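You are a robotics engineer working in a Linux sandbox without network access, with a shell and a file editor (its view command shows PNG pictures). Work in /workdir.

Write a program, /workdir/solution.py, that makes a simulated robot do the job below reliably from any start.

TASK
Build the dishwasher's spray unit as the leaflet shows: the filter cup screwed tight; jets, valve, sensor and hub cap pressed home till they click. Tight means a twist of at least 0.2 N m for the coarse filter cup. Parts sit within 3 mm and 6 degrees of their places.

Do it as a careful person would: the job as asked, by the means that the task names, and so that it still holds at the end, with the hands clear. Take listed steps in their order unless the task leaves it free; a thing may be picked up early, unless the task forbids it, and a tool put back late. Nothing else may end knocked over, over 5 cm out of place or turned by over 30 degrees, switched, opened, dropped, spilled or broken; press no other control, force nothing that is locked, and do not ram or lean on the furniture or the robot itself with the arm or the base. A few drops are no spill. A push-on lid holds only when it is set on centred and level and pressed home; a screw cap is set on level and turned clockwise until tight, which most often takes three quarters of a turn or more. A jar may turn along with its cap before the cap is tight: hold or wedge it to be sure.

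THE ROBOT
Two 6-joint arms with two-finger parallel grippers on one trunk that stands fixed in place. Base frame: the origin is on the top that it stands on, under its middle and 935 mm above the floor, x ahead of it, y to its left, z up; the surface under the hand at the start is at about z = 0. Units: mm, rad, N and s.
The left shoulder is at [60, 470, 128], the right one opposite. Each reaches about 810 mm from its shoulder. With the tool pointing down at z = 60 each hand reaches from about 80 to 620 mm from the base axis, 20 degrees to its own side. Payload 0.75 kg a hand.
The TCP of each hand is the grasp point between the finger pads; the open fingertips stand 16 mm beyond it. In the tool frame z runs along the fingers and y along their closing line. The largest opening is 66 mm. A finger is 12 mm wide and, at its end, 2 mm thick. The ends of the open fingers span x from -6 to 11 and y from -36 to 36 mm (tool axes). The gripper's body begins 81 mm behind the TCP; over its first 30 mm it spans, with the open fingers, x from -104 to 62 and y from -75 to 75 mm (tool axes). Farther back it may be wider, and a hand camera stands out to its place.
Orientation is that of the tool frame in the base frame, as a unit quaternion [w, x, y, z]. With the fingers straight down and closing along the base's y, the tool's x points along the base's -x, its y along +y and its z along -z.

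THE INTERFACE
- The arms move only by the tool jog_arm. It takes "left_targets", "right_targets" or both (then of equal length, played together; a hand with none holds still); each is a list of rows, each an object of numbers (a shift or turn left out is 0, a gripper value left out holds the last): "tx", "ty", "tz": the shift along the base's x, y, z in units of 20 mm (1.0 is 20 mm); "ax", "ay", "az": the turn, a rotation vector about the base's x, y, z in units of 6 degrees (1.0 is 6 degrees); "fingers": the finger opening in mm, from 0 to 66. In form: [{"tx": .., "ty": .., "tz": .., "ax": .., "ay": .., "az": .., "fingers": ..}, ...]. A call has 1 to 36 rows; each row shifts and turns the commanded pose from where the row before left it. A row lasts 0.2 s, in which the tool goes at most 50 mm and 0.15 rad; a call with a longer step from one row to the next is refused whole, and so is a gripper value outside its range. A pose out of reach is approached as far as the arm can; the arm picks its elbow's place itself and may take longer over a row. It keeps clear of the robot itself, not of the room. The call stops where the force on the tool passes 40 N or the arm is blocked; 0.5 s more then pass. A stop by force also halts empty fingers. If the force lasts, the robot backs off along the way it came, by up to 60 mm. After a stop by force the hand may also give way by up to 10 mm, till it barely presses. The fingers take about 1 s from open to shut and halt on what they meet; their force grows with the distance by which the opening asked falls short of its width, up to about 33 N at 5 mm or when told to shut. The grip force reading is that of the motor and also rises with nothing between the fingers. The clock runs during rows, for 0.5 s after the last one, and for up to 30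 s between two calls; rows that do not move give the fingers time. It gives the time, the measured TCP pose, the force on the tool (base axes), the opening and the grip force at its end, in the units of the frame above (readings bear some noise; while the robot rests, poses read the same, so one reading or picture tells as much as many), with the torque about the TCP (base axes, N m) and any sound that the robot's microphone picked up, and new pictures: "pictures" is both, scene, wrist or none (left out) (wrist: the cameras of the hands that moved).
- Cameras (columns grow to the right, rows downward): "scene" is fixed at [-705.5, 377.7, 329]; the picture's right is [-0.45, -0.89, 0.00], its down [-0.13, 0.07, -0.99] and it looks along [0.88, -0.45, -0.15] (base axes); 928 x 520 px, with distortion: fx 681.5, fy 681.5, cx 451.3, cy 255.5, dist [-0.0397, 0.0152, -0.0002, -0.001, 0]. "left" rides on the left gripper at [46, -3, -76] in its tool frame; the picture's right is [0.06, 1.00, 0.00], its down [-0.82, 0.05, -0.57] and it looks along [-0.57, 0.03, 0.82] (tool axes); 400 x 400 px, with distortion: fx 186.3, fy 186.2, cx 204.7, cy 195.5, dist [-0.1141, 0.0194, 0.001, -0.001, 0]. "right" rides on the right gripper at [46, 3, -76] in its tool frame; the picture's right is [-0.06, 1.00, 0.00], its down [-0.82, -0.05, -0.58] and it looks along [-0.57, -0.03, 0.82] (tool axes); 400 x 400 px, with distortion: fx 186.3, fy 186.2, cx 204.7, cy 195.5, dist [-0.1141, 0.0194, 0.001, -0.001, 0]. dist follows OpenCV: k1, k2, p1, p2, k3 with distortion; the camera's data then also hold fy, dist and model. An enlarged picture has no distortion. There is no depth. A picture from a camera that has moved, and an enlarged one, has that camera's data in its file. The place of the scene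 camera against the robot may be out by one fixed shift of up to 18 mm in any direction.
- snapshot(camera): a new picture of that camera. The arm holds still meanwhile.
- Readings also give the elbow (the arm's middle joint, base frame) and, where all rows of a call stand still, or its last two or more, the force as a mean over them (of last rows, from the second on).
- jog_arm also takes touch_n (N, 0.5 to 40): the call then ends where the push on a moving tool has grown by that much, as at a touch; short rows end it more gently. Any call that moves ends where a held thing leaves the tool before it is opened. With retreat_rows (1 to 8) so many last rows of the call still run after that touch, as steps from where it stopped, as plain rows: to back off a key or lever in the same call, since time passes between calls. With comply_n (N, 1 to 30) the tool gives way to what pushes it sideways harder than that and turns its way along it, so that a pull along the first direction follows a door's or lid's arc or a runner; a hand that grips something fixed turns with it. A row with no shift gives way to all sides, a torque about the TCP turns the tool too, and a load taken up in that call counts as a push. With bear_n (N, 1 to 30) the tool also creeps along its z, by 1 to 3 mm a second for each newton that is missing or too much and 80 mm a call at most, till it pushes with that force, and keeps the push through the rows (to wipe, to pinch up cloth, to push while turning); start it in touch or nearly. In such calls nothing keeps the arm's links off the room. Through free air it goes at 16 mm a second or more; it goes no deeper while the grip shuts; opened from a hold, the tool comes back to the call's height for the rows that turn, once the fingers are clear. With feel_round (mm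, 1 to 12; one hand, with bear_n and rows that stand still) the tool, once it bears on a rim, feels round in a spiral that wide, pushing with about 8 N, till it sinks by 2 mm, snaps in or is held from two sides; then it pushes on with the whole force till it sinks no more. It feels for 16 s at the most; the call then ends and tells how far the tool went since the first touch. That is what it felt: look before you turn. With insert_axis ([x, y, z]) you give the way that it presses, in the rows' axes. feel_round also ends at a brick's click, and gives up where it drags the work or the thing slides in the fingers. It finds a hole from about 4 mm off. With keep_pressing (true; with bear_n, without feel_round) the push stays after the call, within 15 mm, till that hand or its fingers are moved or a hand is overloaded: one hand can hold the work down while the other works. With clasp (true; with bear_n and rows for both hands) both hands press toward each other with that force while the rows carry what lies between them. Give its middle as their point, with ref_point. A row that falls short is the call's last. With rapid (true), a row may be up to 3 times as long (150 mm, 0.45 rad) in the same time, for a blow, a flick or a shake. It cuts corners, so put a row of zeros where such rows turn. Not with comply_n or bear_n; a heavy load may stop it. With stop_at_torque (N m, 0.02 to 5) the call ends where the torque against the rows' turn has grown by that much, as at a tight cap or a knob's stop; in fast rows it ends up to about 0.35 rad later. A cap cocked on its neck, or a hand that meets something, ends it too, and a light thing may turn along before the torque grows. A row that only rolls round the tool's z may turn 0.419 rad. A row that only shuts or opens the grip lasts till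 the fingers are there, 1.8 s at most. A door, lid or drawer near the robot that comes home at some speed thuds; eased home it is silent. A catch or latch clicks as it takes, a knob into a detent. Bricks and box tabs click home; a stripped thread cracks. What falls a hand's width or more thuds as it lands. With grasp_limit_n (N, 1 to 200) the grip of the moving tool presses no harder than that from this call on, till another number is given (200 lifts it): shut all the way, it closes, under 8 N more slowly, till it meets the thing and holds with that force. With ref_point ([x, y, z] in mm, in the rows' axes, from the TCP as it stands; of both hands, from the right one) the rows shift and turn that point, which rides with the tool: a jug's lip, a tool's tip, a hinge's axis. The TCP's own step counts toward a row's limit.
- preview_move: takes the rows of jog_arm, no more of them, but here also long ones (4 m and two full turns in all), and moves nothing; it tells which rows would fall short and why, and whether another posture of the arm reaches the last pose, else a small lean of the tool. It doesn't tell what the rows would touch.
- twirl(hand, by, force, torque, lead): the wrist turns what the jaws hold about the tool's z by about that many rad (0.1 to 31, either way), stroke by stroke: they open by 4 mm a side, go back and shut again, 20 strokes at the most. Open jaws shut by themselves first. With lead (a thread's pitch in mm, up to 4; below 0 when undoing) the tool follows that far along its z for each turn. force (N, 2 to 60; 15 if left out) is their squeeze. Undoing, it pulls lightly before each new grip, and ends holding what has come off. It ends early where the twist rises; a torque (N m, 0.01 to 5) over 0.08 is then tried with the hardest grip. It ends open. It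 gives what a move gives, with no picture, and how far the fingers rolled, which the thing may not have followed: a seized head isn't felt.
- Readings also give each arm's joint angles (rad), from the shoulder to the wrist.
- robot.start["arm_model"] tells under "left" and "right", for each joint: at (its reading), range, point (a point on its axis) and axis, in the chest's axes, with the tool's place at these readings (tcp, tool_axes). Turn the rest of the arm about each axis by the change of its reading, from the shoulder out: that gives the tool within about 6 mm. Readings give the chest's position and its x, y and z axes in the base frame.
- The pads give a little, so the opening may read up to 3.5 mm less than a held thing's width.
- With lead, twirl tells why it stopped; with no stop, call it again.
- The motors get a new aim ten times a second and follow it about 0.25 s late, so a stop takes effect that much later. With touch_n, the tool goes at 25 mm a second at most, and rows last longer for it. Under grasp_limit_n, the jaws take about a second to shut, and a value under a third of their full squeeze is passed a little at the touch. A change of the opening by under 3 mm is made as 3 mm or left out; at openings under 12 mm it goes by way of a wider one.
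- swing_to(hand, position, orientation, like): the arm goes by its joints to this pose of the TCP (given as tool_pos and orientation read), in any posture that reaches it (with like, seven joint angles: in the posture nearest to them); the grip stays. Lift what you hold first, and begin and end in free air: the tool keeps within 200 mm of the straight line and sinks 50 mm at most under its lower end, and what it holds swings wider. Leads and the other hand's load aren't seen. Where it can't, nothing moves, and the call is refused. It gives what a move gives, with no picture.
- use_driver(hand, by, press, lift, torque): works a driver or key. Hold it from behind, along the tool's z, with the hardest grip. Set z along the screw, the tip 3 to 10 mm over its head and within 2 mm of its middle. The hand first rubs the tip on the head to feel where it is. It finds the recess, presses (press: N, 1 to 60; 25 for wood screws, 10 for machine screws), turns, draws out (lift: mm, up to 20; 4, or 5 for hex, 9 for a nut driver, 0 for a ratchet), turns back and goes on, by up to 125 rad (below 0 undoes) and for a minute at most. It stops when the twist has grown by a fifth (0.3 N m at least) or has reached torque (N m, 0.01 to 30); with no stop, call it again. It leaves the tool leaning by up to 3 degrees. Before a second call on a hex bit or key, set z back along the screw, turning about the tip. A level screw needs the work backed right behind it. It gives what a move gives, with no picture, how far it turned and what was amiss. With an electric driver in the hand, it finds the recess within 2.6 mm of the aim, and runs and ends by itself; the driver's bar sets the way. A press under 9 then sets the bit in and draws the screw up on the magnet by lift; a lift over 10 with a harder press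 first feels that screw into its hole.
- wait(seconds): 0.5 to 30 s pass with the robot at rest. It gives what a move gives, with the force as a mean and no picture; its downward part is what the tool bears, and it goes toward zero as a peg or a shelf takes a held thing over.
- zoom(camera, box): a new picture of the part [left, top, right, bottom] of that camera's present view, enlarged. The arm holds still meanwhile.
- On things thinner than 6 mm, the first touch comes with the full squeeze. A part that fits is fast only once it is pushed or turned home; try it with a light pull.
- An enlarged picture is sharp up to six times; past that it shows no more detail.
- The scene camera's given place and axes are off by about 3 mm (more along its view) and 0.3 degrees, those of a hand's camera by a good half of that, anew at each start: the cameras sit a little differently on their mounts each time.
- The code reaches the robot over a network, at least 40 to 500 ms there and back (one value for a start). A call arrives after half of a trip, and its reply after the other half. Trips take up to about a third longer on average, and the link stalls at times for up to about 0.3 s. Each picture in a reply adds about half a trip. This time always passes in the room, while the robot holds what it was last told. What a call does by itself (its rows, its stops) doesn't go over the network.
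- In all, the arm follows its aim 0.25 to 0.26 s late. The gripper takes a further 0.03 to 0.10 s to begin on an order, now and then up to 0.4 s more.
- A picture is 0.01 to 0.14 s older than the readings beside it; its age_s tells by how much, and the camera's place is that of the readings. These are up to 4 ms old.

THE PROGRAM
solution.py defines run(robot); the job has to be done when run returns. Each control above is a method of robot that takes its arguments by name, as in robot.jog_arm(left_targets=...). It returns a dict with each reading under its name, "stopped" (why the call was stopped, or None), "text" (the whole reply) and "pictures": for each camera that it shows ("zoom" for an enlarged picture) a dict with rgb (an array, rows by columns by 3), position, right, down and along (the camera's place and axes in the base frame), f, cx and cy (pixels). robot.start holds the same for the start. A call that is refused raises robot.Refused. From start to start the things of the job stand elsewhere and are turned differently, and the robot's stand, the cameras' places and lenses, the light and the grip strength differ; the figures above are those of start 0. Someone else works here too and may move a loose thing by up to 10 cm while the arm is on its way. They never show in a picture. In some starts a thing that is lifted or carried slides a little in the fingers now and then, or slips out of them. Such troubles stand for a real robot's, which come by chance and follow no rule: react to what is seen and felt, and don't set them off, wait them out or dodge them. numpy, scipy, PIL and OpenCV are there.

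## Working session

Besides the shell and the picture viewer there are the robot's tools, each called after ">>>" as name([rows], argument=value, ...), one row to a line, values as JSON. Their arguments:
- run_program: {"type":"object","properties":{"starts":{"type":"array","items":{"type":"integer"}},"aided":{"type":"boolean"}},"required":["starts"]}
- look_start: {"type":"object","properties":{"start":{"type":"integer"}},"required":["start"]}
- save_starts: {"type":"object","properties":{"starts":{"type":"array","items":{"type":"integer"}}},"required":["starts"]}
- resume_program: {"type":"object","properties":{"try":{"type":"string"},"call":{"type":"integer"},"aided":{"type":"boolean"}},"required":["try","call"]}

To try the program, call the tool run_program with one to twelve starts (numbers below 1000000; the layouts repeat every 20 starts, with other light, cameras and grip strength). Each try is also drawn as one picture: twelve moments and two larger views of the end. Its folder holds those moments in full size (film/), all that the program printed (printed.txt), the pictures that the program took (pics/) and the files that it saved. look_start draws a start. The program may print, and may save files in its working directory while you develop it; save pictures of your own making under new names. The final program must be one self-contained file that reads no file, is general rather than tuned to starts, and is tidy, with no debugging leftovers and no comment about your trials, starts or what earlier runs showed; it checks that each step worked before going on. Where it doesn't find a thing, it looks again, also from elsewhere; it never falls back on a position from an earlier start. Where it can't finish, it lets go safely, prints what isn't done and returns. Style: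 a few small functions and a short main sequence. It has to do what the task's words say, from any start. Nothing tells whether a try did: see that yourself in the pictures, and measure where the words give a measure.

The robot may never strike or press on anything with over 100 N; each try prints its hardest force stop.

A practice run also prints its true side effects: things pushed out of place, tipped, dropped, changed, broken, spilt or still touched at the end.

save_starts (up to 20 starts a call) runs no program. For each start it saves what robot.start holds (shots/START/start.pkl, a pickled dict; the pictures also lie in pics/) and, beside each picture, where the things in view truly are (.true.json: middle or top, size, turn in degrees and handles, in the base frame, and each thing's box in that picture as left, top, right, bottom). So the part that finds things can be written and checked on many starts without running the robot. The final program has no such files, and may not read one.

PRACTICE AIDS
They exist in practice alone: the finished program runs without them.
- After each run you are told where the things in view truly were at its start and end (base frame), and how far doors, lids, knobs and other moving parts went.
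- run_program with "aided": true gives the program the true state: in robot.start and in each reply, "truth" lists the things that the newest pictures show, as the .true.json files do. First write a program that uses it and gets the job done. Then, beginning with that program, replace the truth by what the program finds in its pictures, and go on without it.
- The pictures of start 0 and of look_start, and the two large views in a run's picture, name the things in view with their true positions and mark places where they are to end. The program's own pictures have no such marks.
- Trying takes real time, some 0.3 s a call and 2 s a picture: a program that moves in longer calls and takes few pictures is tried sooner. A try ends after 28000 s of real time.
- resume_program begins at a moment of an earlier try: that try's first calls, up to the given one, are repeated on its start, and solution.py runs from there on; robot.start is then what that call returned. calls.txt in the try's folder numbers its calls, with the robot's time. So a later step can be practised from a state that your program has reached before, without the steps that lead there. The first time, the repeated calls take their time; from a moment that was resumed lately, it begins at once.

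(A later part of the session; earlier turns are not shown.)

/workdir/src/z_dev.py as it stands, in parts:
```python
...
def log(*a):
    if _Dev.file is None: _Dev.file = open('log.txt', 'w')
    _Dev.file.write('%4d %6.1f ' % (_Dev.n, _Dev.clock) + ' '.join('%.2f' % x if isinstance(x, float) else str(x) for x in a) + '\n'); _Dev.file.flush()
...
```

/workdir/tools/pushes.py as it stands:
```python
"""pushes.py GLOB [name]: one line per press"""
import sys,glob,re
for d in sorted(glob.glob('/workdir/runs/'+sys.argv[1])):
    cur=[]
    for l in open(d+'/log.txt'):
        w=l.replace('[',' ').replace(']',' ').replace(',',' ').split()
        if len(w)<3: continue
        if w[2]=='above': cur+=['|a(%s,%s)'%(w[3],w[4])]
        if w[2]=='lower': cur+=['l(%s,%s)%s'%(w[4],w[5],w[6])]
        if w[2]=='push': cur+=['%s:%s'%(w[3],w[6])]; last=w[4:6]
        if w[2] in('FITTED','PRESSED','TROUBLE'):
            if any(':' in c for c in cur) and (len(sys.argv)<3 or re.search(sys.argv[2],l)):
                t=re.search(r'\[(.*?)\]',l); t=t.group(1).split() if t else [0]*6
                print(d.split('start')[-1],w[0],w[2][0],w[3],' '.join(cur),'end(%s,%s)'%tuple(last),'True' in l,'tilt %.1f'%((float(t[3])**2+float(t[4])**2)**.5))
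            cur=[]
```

>>> run_program(starts=[26,27,28,29,30,31,32,33,34,35])

```text
start 26: the program ran to its end; ended at 1822 s after 867 calls; force stops 0; side effects: none; picture: runs/027_start26/film.png
truly, at the start (base frame, mm): dishwasher sump middle [247.0, -92.0, 67.0], turned 43.0 degrees; fine filter tube middle [334.0, -267.0, 23.0], turned -87.0 degrees; flat strainer middle [384.0, -433.0, 10.0], turned -92.0 degrees; hub seal middle [309.0, 124.0, 4.0], turned 90.0 degrees; bearing ring middle [241.0, -468.0, 5.0], turned -67.0 degrees; bare spray arm middle [492.0, -198.0, 9.0], turned -91.0 degrees; thrust ring middle [429.0, -219.0, 4.0], turned 166.0 degrees; drain check valve middle [223.0, 87.0, 12.0], turned -89.0 degrees; water sensor middle [330.0, 198.0, 10.0], turned -123.0 degrees; coarse filter cup middle [245.0, -375.0, 26.0], turned 112.0 degrees; wash jet middle [307.0, 306.0, 7.0], turned 34.0 degrees; wash jet middle [407.0, 15.0, 7.0], turned 28.0 degrees; wash jet middle [385.0, 104.0, 7.0], turned 6.0 degrees; drive jet middle [263.0, 164.0, 7.0], turned 160.0 degrees; wash jet middle [265.0, 83.0, 7.0], turned 23.0 degrees; wash jet middle [406.0, -59.0, 7.0], turned -6.0 degrees
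truly, at the end (base frame, mm): dishwasher sump middle [247.0, -92.0, 67.0], turned 43.0 degrees; flat strainer middle [257.0, -77.0, 55.0], turned 43.0 degrees; bare spray arm middle [226.0, -106.0, 109.0], turned -136.0 degrees; thrust ring middle [226.0, -107.0, 122.0], turned -174.0 degrees; drain check valve middle [204.0, -177.0, 58.0], turned 43.0 degrees; water sensor middle [148.0, -117.0, 59.0], turned 121.0 degrees; coarse filter cup middle [286.0, -51.0, 47.0], turned -17.0 degrees; wash jet middle [262.0, -72.0, 123.0], turned 41.0 degrees; wash jet middle [190.0, -141.0, 122.0], turned 149.0 degrees; drive jet middle [338.0, 1.0, 123.0], turned 88.0 degrees; wash jet middle [313.0, -23.0, 123.0], turned 81.0 degrees; hub cap middle [226.0, -107.0, 135.0], turned -130.0 degrees; dish rack middle [600.0, 200.0, 62.0], turned 90.0 degrees; spray unit leaflet middle [692.0, -275.0, 133.0], turned -81.0 degrees
truly, parts that move: island pot cabinet upper drawer slides from 0 (shut) to 450 (open) mm: 0 at the start, 0 to 0 on the way, 0 at the end; island plate cabinet top drawer slides from 0 (shut) to 450 (open) mm: 0 at the start, 0 to 0 on the way, 0 at the end
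The spray unit is built.

start 27: the program ran to its end; ended at 480 s after 281 calls; force stops 0; side effects: none; picture: runs/027_start27/film.png
truly, at the start (base frame, mm): dishwasher sump middle [291.0, -112.0, 67.0], turned -89.0 degrees; fine filter tube middle [320.0, -272.0, 23.0], turned 104.0 degrees; flat strainer middle [423.0, -473.0, 10.0], turned -94.0 degrees; hub seal middle [357.0, 60.0, 4.0], turned -21.0 degrees; bearing ring middle [235.0, -466.0, 5.0], turned -100.0 degrees; bare spray arm middle [495.0, -205.0, 9.0], turned -91.0 degrees; thrust ring middle [412.0, -265.0, 4.0], turned -80.0 degrees; drain check valve middle [229.0, 87.0, 12.0], turned -96.0 degrees; water sensor middle [293.0, 100.0, 10.0], turned -64.0 degrees; coarse filter cup middle [226.0, -375.0, 26.0], turned 163.0 degrees; wash jet middle [314.0, 249.0, 7.0], turned -175.0 degrees; wash jet middle [300.0, 56.0, 7.0], turned 162.0 degrees; drive jet middle [379.0, 144.0, 7.0], turned -127.0 degrees; wash jet middle [322.0, 206.0, 7.0], turned -61.0 degrees; wash jet middle [324.0, 154.0, 7.0], turned 90.0 degrees; wash jet middle [274.0, 328.0, 7.0], turned 46.0 degrees
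truly, at the end (base frame, mm): dishwasher sump middle [291.0, -112.0, 67.0], turned -89.0 degrees; fine filter tube middle [320.0, -272.0, 23.0], turned 104.0 degrees; flat strainer middle [423.0, -473.0, 10.0], turned -94.0 degrees; hub seal middle [357.0, 60.0, 4.0], turned -21.0 degrees; bearing ring middle [235.0, -466.0, 5.0], turned -100.0 degrees; bare spray arm middle [495.0, -205.0, 9.0], turned -91.0 degrees; drain check valve middle [229.0, 87.0, 12.0], turned -96.0 degrees; water sensor middle [343.0, -25.0, 60.0], turned -176.0 degrees; coarse filter cup middle [226.0, -375.0, 26.0], turned 163.0 degrees; wash jet middle [314.0, 249.0, 7.0], turned -175.0 degrees; wash jet middle [300.0, 56.0, 7.0], turned 162.0 degrees; drive jet middle [379.0, 144.0, 7.0], turned -127.0 degrees; wash jet middle [322.0, 206.0, 7.0], turned -61.0 degrees; wash jet middle [324.0, 154.0, 7.0], turned 90.0 degrees; wash jet middle [274.0, 328.0, 7.0], turned 46.0 degrees; drive jet middle [384.0, 249.0, 7.0], turned -99.0 degrees
Not done: sensor, valve, filter tube, strainer, filter cup, hub seal, bearing ring, spray arm, thrust ring, hub cap, wash jet, wash jet, wash jet, wash jet, wash jet, wash jet, drive jet, drive jet

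start 28: the program ran to its end; ended at 1481 s after 674 calls; force stops 0; side effects: sp jet6 is still touched; picture: runs/027_start28/film.png
truly, at the start (base frame, mm): dishwasher sump middle [248.0, -79.0, 67.0], turned -104.0 degrees; fine filter tube middle [326.0, -269.0, 23.0], turned 126.0 degrees; flat strainer middle [373.0, -462.0, 10.0], turned -73.0 degrees; hub seal middle [402.0, 327.0, 4.0], turned 49.0 degrees; bearing ring middle [233.0, -489.0, 5.0], turned -140.0 degrees; bare spray arm middle [493.0, -230.0, 9.0], turned -91.0 degrees; thrust ring middle [413.0, -248.0, 4.0], turned -33.0 degrees; drain check valve middle [222.0, 78.0, 12.0], turned -98.0 degrees; water sensor middle [283.0, 224.0, 10.0], turned 104.0 degrees; coarse filter cup middle [266.0, -275.0, 26.0], turned -13.0 degrees; wash jet middle [63.0, -39.0, 7.0], turned -77.0 degrees; wash jet middle [297.0, 299.0, 7.0], turned 137.0 degrees; wash jet middle [362.0, 147.0, 7.0], turned 26.0 degrees; drive jet middle [266.0, 132.0, 7.0], turned 163.0 degrees; wash jet middle [379.0, 9.0, 7.0], turned 151.0 degrees; wash jet middle [391.0, 244.0, 7.0], turned -144.0 degrees
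truly, at the end (base frame, mm): dishwasher sump middle [248.0, -80.0, 67.0], turned -104.0 degrees; fine filter tube middle [237.0, -136.0, 35.0], turned 134.0 degrees; flat strainer middle [248.0, -97.0, 55.0], turned -104.0 degrees; hub seal middle [257.0, -57.0, 86.0], turned -69.0 degrees; bearing ring middle [258.0, -57.0, 95.0], turned -86.0 degrees; bare spray arm middle [257.0, -57.0, 109.0], turned -102.0 degrees; thrust ring middle [257.0, -57.0, 122.0], turned 1.0 degrees; drain check valve middle [238.0, 14.0, 58.0], turned -69.0 degrees; water sensor middle [317.0, -5.0, 59.0], turned 76.0 degrees; coarse filter cup middle [238.0, -136.0, 47.0], turned 8.0 degrees; wash jet middle [233.0, -174.0, 123.0], turned 25.0 degrees; wash jet middle [247.0, -106.0, 123.0], turned -47.0 degrees; drive jet middle [266.0, 132.0, 7.0], turned 163.0 degrees; wash jet middle [281.0, 61.0, 122.0], turned -159.0 degrees; wash jet middle [391.0, 245.0, 37.0], turned -138.0 degrees; wash jet middle [240.0, -140.0, 123.0], turned -2.0 degrees

start 29: the program ran to its end; ended at 2173 s after 1014 calls; force stops 0; side effects: sp jet4 is still touched; picture: runs/027_start29/film.png
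truly, at the start (base frame, mm): dishwasher sump middle [261.0, -129.0, 67.0], turned -170.0 degrees; fine filter tube middle [381.0, -303.0, 23.0], turned 126.0 degrees; flat strainer middle [391.0, -450.0, 10.0], turned -85.0 degrees; hub seal middle [246.0, 265.0, 4.0], turned -94.0 degrees; bearing ring middle [239.0, -456.0, 5.0], turned -92.0 degrees; bare spray arm middle [508.0, -216.0, 9.0], turned -85.0 degrees; thrust ring middle [434.0, -175.0, 4.0], turned -50.0 degrees; drain check valve middle [226.0, 42.0, 12.0], turned -72.0 degrees; water sensor middle [308.0, 33.0, 10.0], turned -63.0 degrees; coarse filter cup middle [258.0, -392.0, 35.0], turned -90.0 degrees; wash jet middle [412.0, -115.0, 7.0], turned -153.0 degrees; wash jet middle [334.0, 157.0, 7.0], turned 23.0 degrees; wash jet middle [290.0, 333.0, 7.0], turned 113.0 degrees; drive jet middle [375.0, 0.0, 7.0], turned -176.0 degrees; wash jet middle [363.0, 48.0, 7.0], turned 51.0 degrees; wash jet middle [232.0, 115.0, 7.0], turned 68.0 degrees
truly, at the end (base frame, mm): dishwasher sump middle [260.0, -131.0, 67.0], turned -169.0 degrees; fine filter tube middle [204.0, -146.0, 35.0], turned 159.0 degrees; flat strainer middle [244.0, -137.0, 55.0], turned -168.0 degrees; hub seal middle [285.0, -130.0, 86.0], turned 44.0 degrees; bearing ring middle [286.0, -129.0, 95.0], turned -38.0 degrees; bare spray arm middle [286.0, -129.0, 109.0], turned -171.0 degrees; drain check valve middle [341.0, -81.0, 58.0], turned -62.0 degrees; water sensor middle [357.0, -162.0, 59.0], turned 101.0 degrees; coarse filter cup middle [205.0, -145.0, 47.0], turned -73.0 degrees; wash jet middle [202.0, -142.0, 123.0], turned 179.0 degrees; wash jet middle [236.0, -137.0, 123.0], turned 149.0 degrees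; wash jet middle [167.0, -148.0, 123.0], turned 125.0 degrees; drive jet middle [109.0, 137.0, 36.0], turned 59.0 degrees; wash jet middle [335.0, -121.0, 122.0], turned 75.0 degrees; wash jet middle [370.0, -116.0, 122.0], turned 74.0 degrees; wash jet middle [404.0, -110.0, 122.0], turned -79.0 degrees

start 30: the program ran to its end; ended at 786 s after 378 calls; force stops 0; side effects: sp jet7 is still touched; picture: runs/027_start30/film.png
truly, at the start (base frame, mm): dishwasher sump middle [247.0, -134.0, 67.0], turned 3.0 degrees; fine filter tube middle [332.0, -273.0, 23.0], turned -89.0 degrees; flat strainer middle [376.0, -434.0, 10.0], turned -96.0 degrees; hub seal middle [244.0, 228.0, 4.0], turned 147.0 degrees; bearing ring middle [257.0, -452.0, 5.0], turned -99.0 degrees; bare spray arm middle [505.0, -312.0, 9.0], turned -90.0 degrees; thrust ring middle [444.0, -134.0, 4.0], turned 55.0 degrees; drain check valve middle [228.0, 75.0, 12.0], turned -90.0 degrees; water sensor middle [334.0, 103.0, 10.0], turned 48.0 degrees; coarse filter cup middle [241.0, -336.0, 26.0], turned -127.0 degrees; wash jet middle [166.0, 17.0, 7.0], turned 42.0 degrees; wash jet middle [288.0, -23.0, 7.0], turned 10.0 degrees; wash jet middle [46.0, 130.0, 7.0], turned 134.0 degrees; drive jet middle [349.0, 184.0, 7.0], turned -124.0 degrees; wash jet middle [247.0, 33.0, 7.0], turned 80.0 degrees; wash jet middle [321.0, 19.0, 7.0], turned -59.0 degrees
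truly, at the end (base frame, mm): dishwasher sump middle [247.0, -134.0, 67.0], turned 3.0 degrees; fine filter tube middle [303.0, -127.0, 35.0], turned -89.0 degrees; flat strainer middle [264.0, -130.0, 55.0], turned 3.0 degrees; hub seal middle [221.0, -132.0, 86.0], turned -78.0 degrees; bearing ring middle [222.0, -132.0, 95.0], turned -34.0 degrees; bare spray arm middle [505.0, -312.0, 9.0], turned -90.0 degrees; thrust ring middle [444.0, -134.0, 4.0], turned 55.0 degrees; drain check valve middle [160.0, -172.0, 57.0], turned -155.0 degrees; water sensor middle [155.0, -90.0, 59.0], turned 47.0 degrees; coarse filter cup middle [303.0, -128.0, 47.0], turned 179.0 degrees; wash jet middle [166.0, 17.0, 7.0], turned 42.0 degrees; wash jet middle [46.0, 130.0, 7.0], turned 134.0 degrees; drive jet middle [349.0, 184.0, 7.0], turned -124.0 degrees; wash jet middle [247.0, 33.0, 7.0], turned 80.0 degrees; wash jet middle [321.0, 19.0, 7.0], turned -59.0 degrees; wash jet middle [432.0, -68.0, 36.0], turned -84.0 degrees

start 31: the program ran to its end; ended at 1773 s after 798 calls; force stops 0; side effects: none; picture: runs/027_start31/film.png
truly, at the start (base frame, mm): dishwasher sump middle [286.0, -87.0, 67.0], turned -89.0 degrees; fine filter tube middle [243.0, -330.0, 23.0], turned -77.0 degrees; flat strainer middle [409.0, -468.0, 10.0], turned -93.0 degrees; hub seal middle [369.0, 95.0, 4.0], turned -164.0 degrees; bearing ring middle [284.0, -246.0, 5.0], turned -176.0 degrees; bare spray arm middle [537.0, -245.0, 9.0], turned -91.0 degrees; thrust ring middle [431.0, -199.0, 4.0], turned -105.0 degrees; drain check valve middle [221.0, 74.0, 12.0], turned -70.0 degrees; water sensor middle [352.0, 220.0, 10.0], turned 59.0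 degrees; coarse filter cup middle [213.0, -428.0, 26.0], turned -157.0 degrees; wash jet middle [262.0, 153.0, 7.0], turned 74.0 degrees; wash jet middle [110.0, 86.0, 7.0], turned -134.0 degrees; drive jet middle [268.0, 58.0, 7.0], turned 71.0 degrees; wash jet middle [398.0, 197.0, 7.0], turned -132.0 degrees; wash jet middle [267.0, 349.0, 7.0], turned -53.0 degrees; wash jet middle [463.0, -50.0, 7.0], turned 132.0 degrees
truly, at the end (base frame, mm): dishwasher sump middle [285.0, -87.0, 67.0], turned -90.0 degrees; fine filter tube middle [288.0, -145.0, 35.0], turned -77.0 degrees; flat strainer middle [290.0, -103.0, 55.0], turned -90.0 degrees; bare spray arm middle [289.0, -62.0, 109.0], turned -88.0 degrees; drain check valve middle [253.0, 1.0, 57.0], turned -69.0 degrees; water sensor middle [335.0, 2.0, 59.0], turned 154.0 degrees; coarse filter cup middle [289.0, -144.0, 47.0], turned -2.0 degrees; wash jet middle [293.0, -182.0, 123.0], turned 98.0 degrees; wash jet middle [287.0, 279.0, 7.0], turned -30.0 degrees; wash jet middle [285.0, 58.0, 122.0], turned 47.0 degrees; drive jet middle [287.0, 191.0, 7.0], turned 30.0 degrees; wash jet middle [109.0, 104.0, 7.0], turned -91.0 degrees; wash jet middle [267.0, 349.0, 7.0], turned -53.0 degrees; wash jet middle [427.0, -306.0, 7.0], turned 30.0 degrees; drive jet middle [199.0, 192.0, 7.0], turned 29.0 degrees; hub cap middle [289.0, -62.0, 135.0], turned -23.0 degrees
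Not done: wash jet, wash jet, wash jet, wash jet, drive jet, drive jet

start 32: the program ran to its end; ended at 853 s after 447 calls; force stops 0; side effects: none; picture: runs/027_start32/film.png
truly, at the start (base frame, mm): dishwasher sump middle [257.0, -124.0, 67.0], turned -100.0 degrees; fine filter tube middle [255.0, -413.0, 23.0], turned 79.0 degrees; flat strainer middle [399.0, -454.0, 10.0], turned -90.0 degrees; hub seal middle [291.0, 63.0, 4.0], turned -7.0 degrees; bearing ring middle [238.0, -319.0, 5.0], turned 82.0 degrees; bare spray arm middle [509.0, -251.0, 9.0], turned -91.0 degrees; thrust ring middle [327.0, -284.0, 4.0], turned 15.0 degrees; drain check valve middle [228.0, 58.0, 12.0], turned -88.0 degrees; water sensor middle [387.0, 321.0, 10.0], turned 169.0 degrees; coarse filter cup middle [392.0, -316.0, 26.0], turned -158.0 degrees; wash jet middle [362.0, 67.0, 7.0], turned 24.0 degrees; wash jet middle [400.0, 259.0, 7.0], turned -55.0 degrees; wash jet middle [168.0, 188.0, 7.0], turned 149.0 degrees; drive jet middle [410.0, -155.0, 7.0], turned 65.0 degrees; wash jet middle [242.0, 222.0, 7.0], turned 22.0 degrees; wash jet middle [249.0, 334.0, 7.0], turned 140.0 degrees
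truly, at the end (base frame, mm): dishwasher sump middle [257.0, -124.0, 67.0], turned -100.0 degrees; fine filter tube middle [251.0, -181.0, 35.0], turned 115.0 degrees; flat strainer middle [258.0, -142.0, 55.0], turned -100.0 degrees; hub seal middle [265.0, -100.0, 86.0], turned -85.0 degrees; bearing ring middle [265.0, -100.0, 95.0], turned 94.0 degrees; bare spray arm middle [509.0, -251.0, 9.0], turned -91.0 degrees; thrust ring middle [327.0, -284.0, 4.0], turned 15.0 degrees; drain check valve middle [241.0, -31.0, 57.0], turned -97.0 degrees; water sensor middle [322.0, -45.0, 59.0], turned -66.0 degrees; coarse filter cup middle [250.0, -181.0, 47.0], turned -85.0 degrees; wash jet middle [288.0, 178.0, 7.0], turned -151.0 degrees; wash jet middle [290.0, 268.0, 9.0], turned -44.0 degrees; wash jet middle [168.0, 188.0, 7.0], turned 149.0 degrees; drive jet middle [410.0, -155.0, 7.0], turned 65.0 degrees; wash jet middle [242.0, 222.0, 7.0], turned 22.0 degrees; wash jet middle [249.0, 334.0, 7.0], turned 140.0 degrees
Not done: spray arm, thrust ring, hub cap, wash jet, wash jet, wash jet, wash jet, wash jet, wash jet, drive jet, drive jet

start 33: the program ran to its end; ended at 1970 s after 977 calls; force stops 0; side effects: none; picture: runs/027_start33/film.png
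truly, at the start (base frame, mm): dishwasher sump middle [298.0, -117.0, 67.0], turned -97.0 degrees; fine filter tube middle [233.0, -290.0, 23.0], turned 150.0 degrees; flat strainer middle [407.0, -442.0, 10.0], turned -82.0 degrees; hub seal middle [325.0, 39.0, 4.0], turned 45.0 degrees; bearing ring middle [233.0, -480.0, 5.0], turned -90.0 degrees; bare spray arm middle [517.0, -229.0, 9.0], turned -91.0 degrees; thrust ring middle [344.0, -277.0, 4.0], turned -100.0 degrees; drain check valve middle [224.0, 72.0, 12.0], turned -87.0 degrees; water sensor middle [276.0, 208.0, 10.0], turned -156.0 degrees; coarse filter cup middle [292.0, -414.0, 35.0], turned -89.0 degrees; wash jet middle [369.0, 160.0, 7.0], turned -110.0 degrees; wash jet middle [318.0, 230.0, 7.0], turned -116.0 degrees; wash jet middle [136.0, 198.0, 7.0], turned -122.0 degrees; drive jet middle [304.0, 132.0, 7.0], turned 108.0 degrees; wash jet middle [278.0, 56.0, 7.0], turned 91.0 degrees; wash jet middle [330.0, 92.0, 7.0], turned 58.0 degrees
truly, at the end (base frame, mm): dishwasher sump middle [297.0, -118.0, 67.0], turned -98.0 degrees; fine filter tube middle [292.0, -174.0, 35.0], turned 178.0 degrees; flat strainer middle [299.0, -135.0, 55.0], turned -98.0 degrees; hub seal middle [304.0, -94.0, 86.0], turned 32.0 degrees; bearing ring middle [304.0, -93.0, 95.0], turned -29.0 degrees; bare spray arm middle [304.0, -94.0, 109.0], turned -97.0 degrees; thrust ring middle [304.0, -94.0, 122.0], turned 72.0 degrees; drain check valve middle [277.0, -26.0, 58.0], turned -99.0 degrees; water sensor middle [358.0, -36.0, 59.0], turned 143.0 degrees; coarse filter cup middle [293.0, -175.0, 47.0], turned -84.0 degrees; wash jet middle [319.0, 25.0, 123.0], turned 49.0 degrees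; wash jet middle [310.0, -44.0, 123.0], turned -177.0 degrees; wash jet middle [293.0, -178.0, 123.0], turned 50.0 degrees; drive jet middle [284.0, -247.0, 123.0], turned -21.0 degrees; wash jet middle [288.0, -213.0, 123.0], turned 70.0 degrees; wash jet middle [315.0, -9.0, 123.0], turned 174.0 degrees
The spray unit is built.

start 34: the program ran to its end; ended at 1630 s after 821 calls; force stops 1, the hardest at 40 N; side effects: none; picture: runs/027_start34/film.png
truly, at the start (base frame, mm): dishwasher sump middle [235.0, -101.0, 67.0], turned 93.0 degrees; fine filter tube middle [269.0, -285.0, 23.0], turned 13.0 degrees; flat strainer middle [389.0, -432.0, 10.0], turned -87.0 degrees; hub seal middle [397.0, 242.0, 4.0], turned 39.0 degrees; bearing ring middle [233.0, -480.0, 5.0], turned -90.0 degrees; bare spray arm middle [498.0, -208.0, 9.0], turned -87.0 degrees; thrust ring middle [285.0, -476.0, 4.0], turned 158.0 degrees; drain check valve middle [229.0, 108.0, 12.0], turned -63.0 degrees; water sensor middle [386.0, -248.0, 10.0], turned 165.0 degrees; coarse filter cup middle [255.0, -369.0, 35.0], turned -112.0 degrees; wash jet middle [320.0, 51.0, 7.0], turned -141.0 degrees; wash jet middle [353.0, 89.0, 7.0], turned 176.0 degrees; wash jet middle [173.0, 40.0, 7.0], turned 136.0 degrees; drive jet middle [328.0, 233.0, 7.0], turned -51.0 degrees; wash jet middle [364.0, 149.0, 7.0], turned -89.0 degrees; wash jet middle [376.0, -30.0, 7.0], turned -32.0 degrees
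truly, at the end (base frame, mm): dishwasher sump middle [235.0, -102.0, 67.0], turned 93.0 degrees; fine filter tube middle [229.0, -44.0, 35.0], turned 38.0 degrees; flat strainer middle [230.0, -85.0, 55.0], turned 93.0 degrees; bare spray arm middle [233.0, -127.0, 109.0], turned -86.0 degrees; thrust ring middle [233.0, -127.0, 122.0], turned -132.0 degrees; drain check valve middle [272.0, -189.0, 57.0], turned 31.0 degrees; water sensor middle [190.0, -193.0, 59.0], turned 139.0 degrees; coarse filter cup middle [228.0, -45.0, 47.0], turned -79.0 degrees; wash jet middle [229.0, -77.0, 123.0], turned 170.0 degrees; wash jet middle [226.0, -42.0, 123.0], turned -160.0 degrees; wash jet middle [224.0, -7.0, 123.0], turned 65.0 degrees; drive jet middle [328.0, 233.0, 7.0], turned -51.0 degrees; wash jet middle [364.0, 149.0, 7.0], turned -89.0 degrees; wash jet middle [242.0, -246.0, 122.0], turned 55.0 degrees; wash jet middle [239.0, -211.0, 122.0], turned 3.0 degrees; drive jet middle [314.0, 149.0, 7.0], turned 55.0 degrees
Not done: wash jet, drive jet, drive jet

start 35: the program ran to its end; ended at 731 s after 372 calls; force stops 0; side effects: sp jet5 is still touched; picture: runs/027_start35/film.png
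truly, at the start (base frame, mm): dishwasher sump middle [223.0, -119.0, 67.0], turned -167.0 degrees; fine filter tube middle [269.0, -275.0, 23.0], turned 31.0 degrees; flat strainer middle [372.0, -435.0, 10.0], turned -99.0 degrees; hub seal middle [303.0, 71.0, 4.0], turned 9.0 degrees; bearing ring middle [259.0, -480.0, 5.0], turned -82.0 degrees; bare spray arm middle [495.0, -228.0, 9.0], turned -90.0 degrees; thrust ring middle [412.0, -250.0, 4.0], turned 33.0 degrees; drain check valve middle [222.0, 81.0, 12.0], turned -100.0 degrees; water sensor middle [369.0, 169.0, 10.0], turned -118.0 degrees; coarse filter cup middle [237.0, -381.0, 26.0], turned 158.0 degrees; wash jet middle [335.0, 26.0, 7.0], turned 38.0 degrees; wash jet middle [325.0, 191.0, 7.0], turned -2.0 degrees; wash jet middle [48.0, 220.0, 7.0], turned -110.0 degrees; drive jet middle [392.0, -75.0, 7.0], turned 81.0 degrees; wash jet middle [388.0, -14.0, 7.0], turned -147.0 degrees; wash jet middle [368.0, 104.0, 7.0], turned 170.0 degrees
truly, at the end (base frame, mm): dishwasher sump middle [222.0, -121.0, 67.0], turned -166.0 degrees; fine filter tube middle [168.0, -138.0, 35.0], turned 45.0 degrees; flat strainer middle [207.0, -128.0, 55.0], turned -166.0 degrees; hub seal middle [247.0, -118.0, 86.0], turned -83.0 degrees; bearing ring middle [247.0, -118.0, 95.0], turned -23.0 degrees; bare spray arm middle [495.0, -228.0, 9.0], turned -90.0 degrees; thrust ring middle [412.0, -250.0, 4.0], turned 33.0 degrees; drain check valve middle [300.0, -67.0, 57.0], turned -85.0 degrees; water sensor middle [320.0, -147.0, 59.0], turned -19.0 degrees; coarse filter cup middle [167.0, -138.0, 47.0], turned -177.0 degrees; wash jet middle [335.0, 26.0, 7.0], turned 38.0 degrees; wash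 jet middle [325.0, 191.0, 7.0], turned -2.0 degrees; wash jet middle [48.0, 220.0, 7.0], turned -110.0 degrees; drive jet middle [373.0, -358.0, 7.0], turned 119.0 degrees; wash jet middle [385.0, -13.0, 36.0], turned -16.0 degrees; wash jet middle [368.0, 104.0, 7.0], turned 170.0 degrees
```

```bash
cd /workdir; cat > tr <<'EOF'
#!/bin/bash
# tr BATCH : troubles of each try
for d in /workdir/runs/$1*; do echo "# ${d##*/} $(tail -1 $d/log.txt | tr -s ' ')"; grep -E "TROUBLE|pop|thud|crack|REFUSED" $d/log.txt | tr -s ' ' | sed -E 's/^ ?([0-9]+) [0-9.]+ (TROUBLE )?/\1 /' | cut -c1-${2:-100} | paste -sd';' ; grep -A60 CRASH $d/log.txt | grep -E "^ *File|Error" | tail -4 | tr -s ' ' | paste -sd' '; done | grep -v '^$'
EOF
mv tr trb; chmod +x trb; ./trb 027
```

```text
# 027_start26  867 1821.7 END real 2233 cpu 196
483 the wash jet is not where it was
# 027_start27  281 480.0 END real 589 cpu 77
159 the sensor is not home;197 the sensor is not where it was;236 the sensor is not where it was;274 the sensor is not where it was
# 027_start28  674 1480.7 END real 1891 cpu 127
672 no way to take the wash jet to its place
 File "solution.py", line 1716, in run  File "solution.py", line 1626, in run  File "solution.py", line 1588, in free_hands TypeError: set_down() missing 1 required positional argument: 'floor'
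# 027_start29 1014 2172.9 END real 2708 cpu 220
334 the hub seal is not home;360 the hub seal is not home;420 the hub seal is not home;1011 the spray arm is not where it was
 File "solution.py", line 1716, in run  File "solution.py", line 1626, in run  File "solution.py", line 1588, in free_hands TypeError: set_down() missing 1 required positional argument: 'floor'
# 027_start30  378 786.0 END real 928 cpu 77
375 no way to take the wash jet to its place
 File "solution.py", line 1716, in run  File "solution.py", line 1626, in run  File "solution.py", line 1588, in free_hands TypeError: set_down() missing 1 required positional argument: 'floor'
# 027_start31  798 1773.0 END real 1977 cpu 367
537 the wash jet is not where it was;638 the wash jet is not where it was;678 the wash jet is not where it was;735 the wash jet is not where it was;791 the wash jet is not where it was
# 027_start32  447 852.8 END real 953 cpu 86
366 no way to take the spray arm to its place;369 no way to take the spray arm to its place;404 no way to take the spray arm to its place;440 no way to take the spray arm to its place
# 027_start33  977 1970.3 END real 2470 cpu 290
107 the valve is not where it was
# 027_start34  821 1629.7 END real 2064 cpu 228
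728 the right hand did not arrive;733 stopped in row 23 (right hand): the force on the tool passed its limit at 40 N (the readings are;772 the right hand did not arrive;812 the right hand did not arrive
# 027_start35  372 730.7 END real 865 cpu 84
369 no way to take the wash jet to its place
 File "solution.py", line 1716, in run  File "solution.py", line 1626, in run  File "solution.py", line 1588, in free_hands TypeError: set_down() missing 1 required positional argument: 'floor'
```

```bash
cd /workdir && cat > rg <<'EOF'
#!/bin/bash
# rg RUN lo hi [drop pattern] : log lines of these calls
awk -v a=$2 -v b=$3 '$1+0>=a && $1+0<=b' /workdir/runs/$1/log.txt | grep -vE "\.cand|${4:-XXXX}" | tr -s ' ' | sed -E 's/^ ?([0-9]+) [0-9.]+ /\1 /; s/\[ /[/g; s/-0\. /0 /g; s/\. / /g' | cut -c1-${5:-110}
EOF
chmod +x rg; ./rg 027_start27 110 198 "push|disc"; python3 tools/pushes.py 027_start27; for a in "28 660 674" "30 365 378" "35 360 372"; do set -- $a; echo "# $1"; ./rg 027_start$1 $2 $3 "at grasp"; done
```

```text
110 close sump 0.71 40 [-0.5 -0.3 0.2 0 0 0 ]
112 above [0.1 -0.2 -0.7 0 0.1 0 ]
113 lower 3.80 [0.7 1.2 4.7 0 -0.1 0.4] [-0.7, 2.6, -1.2]
126 see sensor 0.87 49 [-0.4 0.1 -0.2 1.4 3.3 0 ]
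126 in hand [1.2 0.1 0.9 0.1 3.2 0 ]
127 see sump 0.79 97 [0.2 -0.4 1.1 0 0 0.1]
128 close sump 0.72 36 [-0.3 0 -0.1 0 0 0 ]
131 FITTED sensor False 0.38 80 [0 0 0 -5.6 -1 -0.1] guide 0.69 74 [-0.7 -0.2 0.5]
131 === step cpu 50
134 see sump 0.70 118 [-0.5 0.6 0.2 -0.1 0 -0.1]
135 close sump 0.32 63 [1.4 0.4 0.1 0 0 0 ]
136 lean 0.21 [0 -0.1 2.7 6.1 -6.1 0 ]
142 above [0.4 0.8 0.3 0.2 -0.1 0 ]
143 lower 2.80 [-0.1 0 2 -0.1 0 0 ] [2.1, 3.0, 1.0]
159 PRESSED sensor False -2.58 8.00 0.22 77 [0.1 -0.1 0 9.3 -7.9 -0.5] guide 0.33 58 [0.9 1.8 0 ]
159 TROUBLE the sensor is not home
195 sump again [0.3 -0.4 0 0 0 -0.2]
195 found 18 []
195 === step cpu 58
195 plan sensor 3.49 (345,-30,167) > R39 > seat-64
197 see sensor 0.31 61 [-0.3 0.1 0.3 0 0 0.1]
197 TROUBLE the sensor is not where it was
27 131 F sensor |a(-0.2,-0.3) l(-0.4,1.2)5. 3:4.9 6:4.4 9:4.3 12:4.3 15:4.2 18:4.2 21:4.1 24:4. 27:3.9 30:3.9 33:3.8 |a(0.1,-0.2) l(0.7,1.2)4.7 3:4.4 6:4.3 9:4.2 12:4.2 15:4.2 18:4.1 21:4.1 24:4. 27:3.9 30:3.9 33:4. end(-0.4,1.1) False tilt 5.7
27 159 P sensor |a(0.4,0.8) l(-0.1,0.)2. 3:1.9 6:-1.3 6:-1.9 9:-2.5 12:-2.7 15:-2.7 18:-2.7 21:-2.7 24:-2.7 27:-2.7 30:-2.7 33:-2.8 36:-2.8 end(-0.5,-0.4) False tilt 12.2
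# 28
660 PRESSED wash jet True 2.00 7.00 0.84 88 [-0.4 0.6 -0.1 1.5 1.2 0.1] guide 0.77 106 [-0.4 -0.7 -0.7]
660 === step cpu 118
660 plan wash jet 3.20 (391,247,-144) > L52 > seat-85
663 see wash jet 0.79 128 [0 0 -0.7 0 0 0 ]
663 disc wash jet [0.5] [] facing 0.74 
663 plan wash jet 11.26 (394,246,35) > L110 > (155,180,29) > L45 > seat-85
665 see wash jet 0.72 128 [0 0 -0.4 0 0 0 ]
670 grip 12.50 33.00
672 see wash jet 0.73 57 [-0.4 0.3 0.6 0.9 -1.3 -0.2]
672 in hand [1.1 -0.5 -2 -0.1 -5.3 0.2]
672 TROUBLE no way to take the wash jet to its place
674 CRASH Traceback (most recent call last):
674 END real 1891 cpu 127
# 30
366 see wash jet 0.79 126 [0 0 0 0 0 -0.]
366 disc wash jet [0.5] [] facing 0.62 
366 plan wash jet 10.26 (430,-65,10) > R90 > (110,45,-30) > L90 > (245,135,-59)
368 see wash jet 0.85 125 [0 0 0.6 0 0 0 ]
373 grip 12.50 33.10
375 see wash jet 0.80 58 [0.7 -0.2 1.1 -0.2 1 0.2]
375 in hand [0.6 0.4 -1.1 0 -1 -0.2]
375 TROUBLE no way to take the wash jet to its place
378 CRASH Traceback (most recent call last):
378 END real 928 cpu 77
# 35
360 * jog_arm head pan, tilt: [-0.108, 1.084]
360 set down [-0.2 -0.2 -0.2 0.1 -0.2 0 ]
361 * jog_arm head pan, tilt: [-0.108, 1.084]
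362 * jog_arm head pan, tilt: [-0.108, 1.084]
362 plan wash jet 2.03 (390,-14,-146) > R90 > (425,-315,59)
363 * jog_arm head pan, tilt: [-0.108, 1.084]
364 see wash jet 0.74 132 [0 0 -0.2 0 0 0 ]
365 * jog_arm head pan, tilt: [-0.108, 1.084]
366 * jog_arm head pan, tilt: [-0.108, 1.084]
367 * jog_arm head pan, tilt: [-0.108, 1.084]
367 grip 12.60 27.40
368 * jog_arm head pan, tilt: [-0.108, 1.084]
369 see wash jet 0.67 75 [-0.2 -0.4 1.3 0.9 -1.5 0.5]
369 in hand [-0.3 0.3 -1.3 -0.1 1.8 -0.5]
369 TROUBLE no way to take the wash jet to its place
370 * jog_arm head pan, tilt: [-0.108, 1.084]
371 * jog_arm head pan, tilt: [-0.108, 1.084]
372 * jog_arm head pan, tilt: [-0.108, 1.084]
372 CRASH Traceback (most recent call last):
372 END real 865 cpu 84
```

```bash
cd /workdir && wc -l src/*.py
```

```text
  123 src/a_geom.py
  190 src/b_shape.py
  137 src/c_vision.py
  213 src/d_hand.py
  169 src/e_room.py
  128 src/f_find.py
  147 src/g_survey.py
  137 src/h_plan.py
  326 src/i_work.py
   70 src/j_main.py
   80 src/z_dev.py
 1720 total
```

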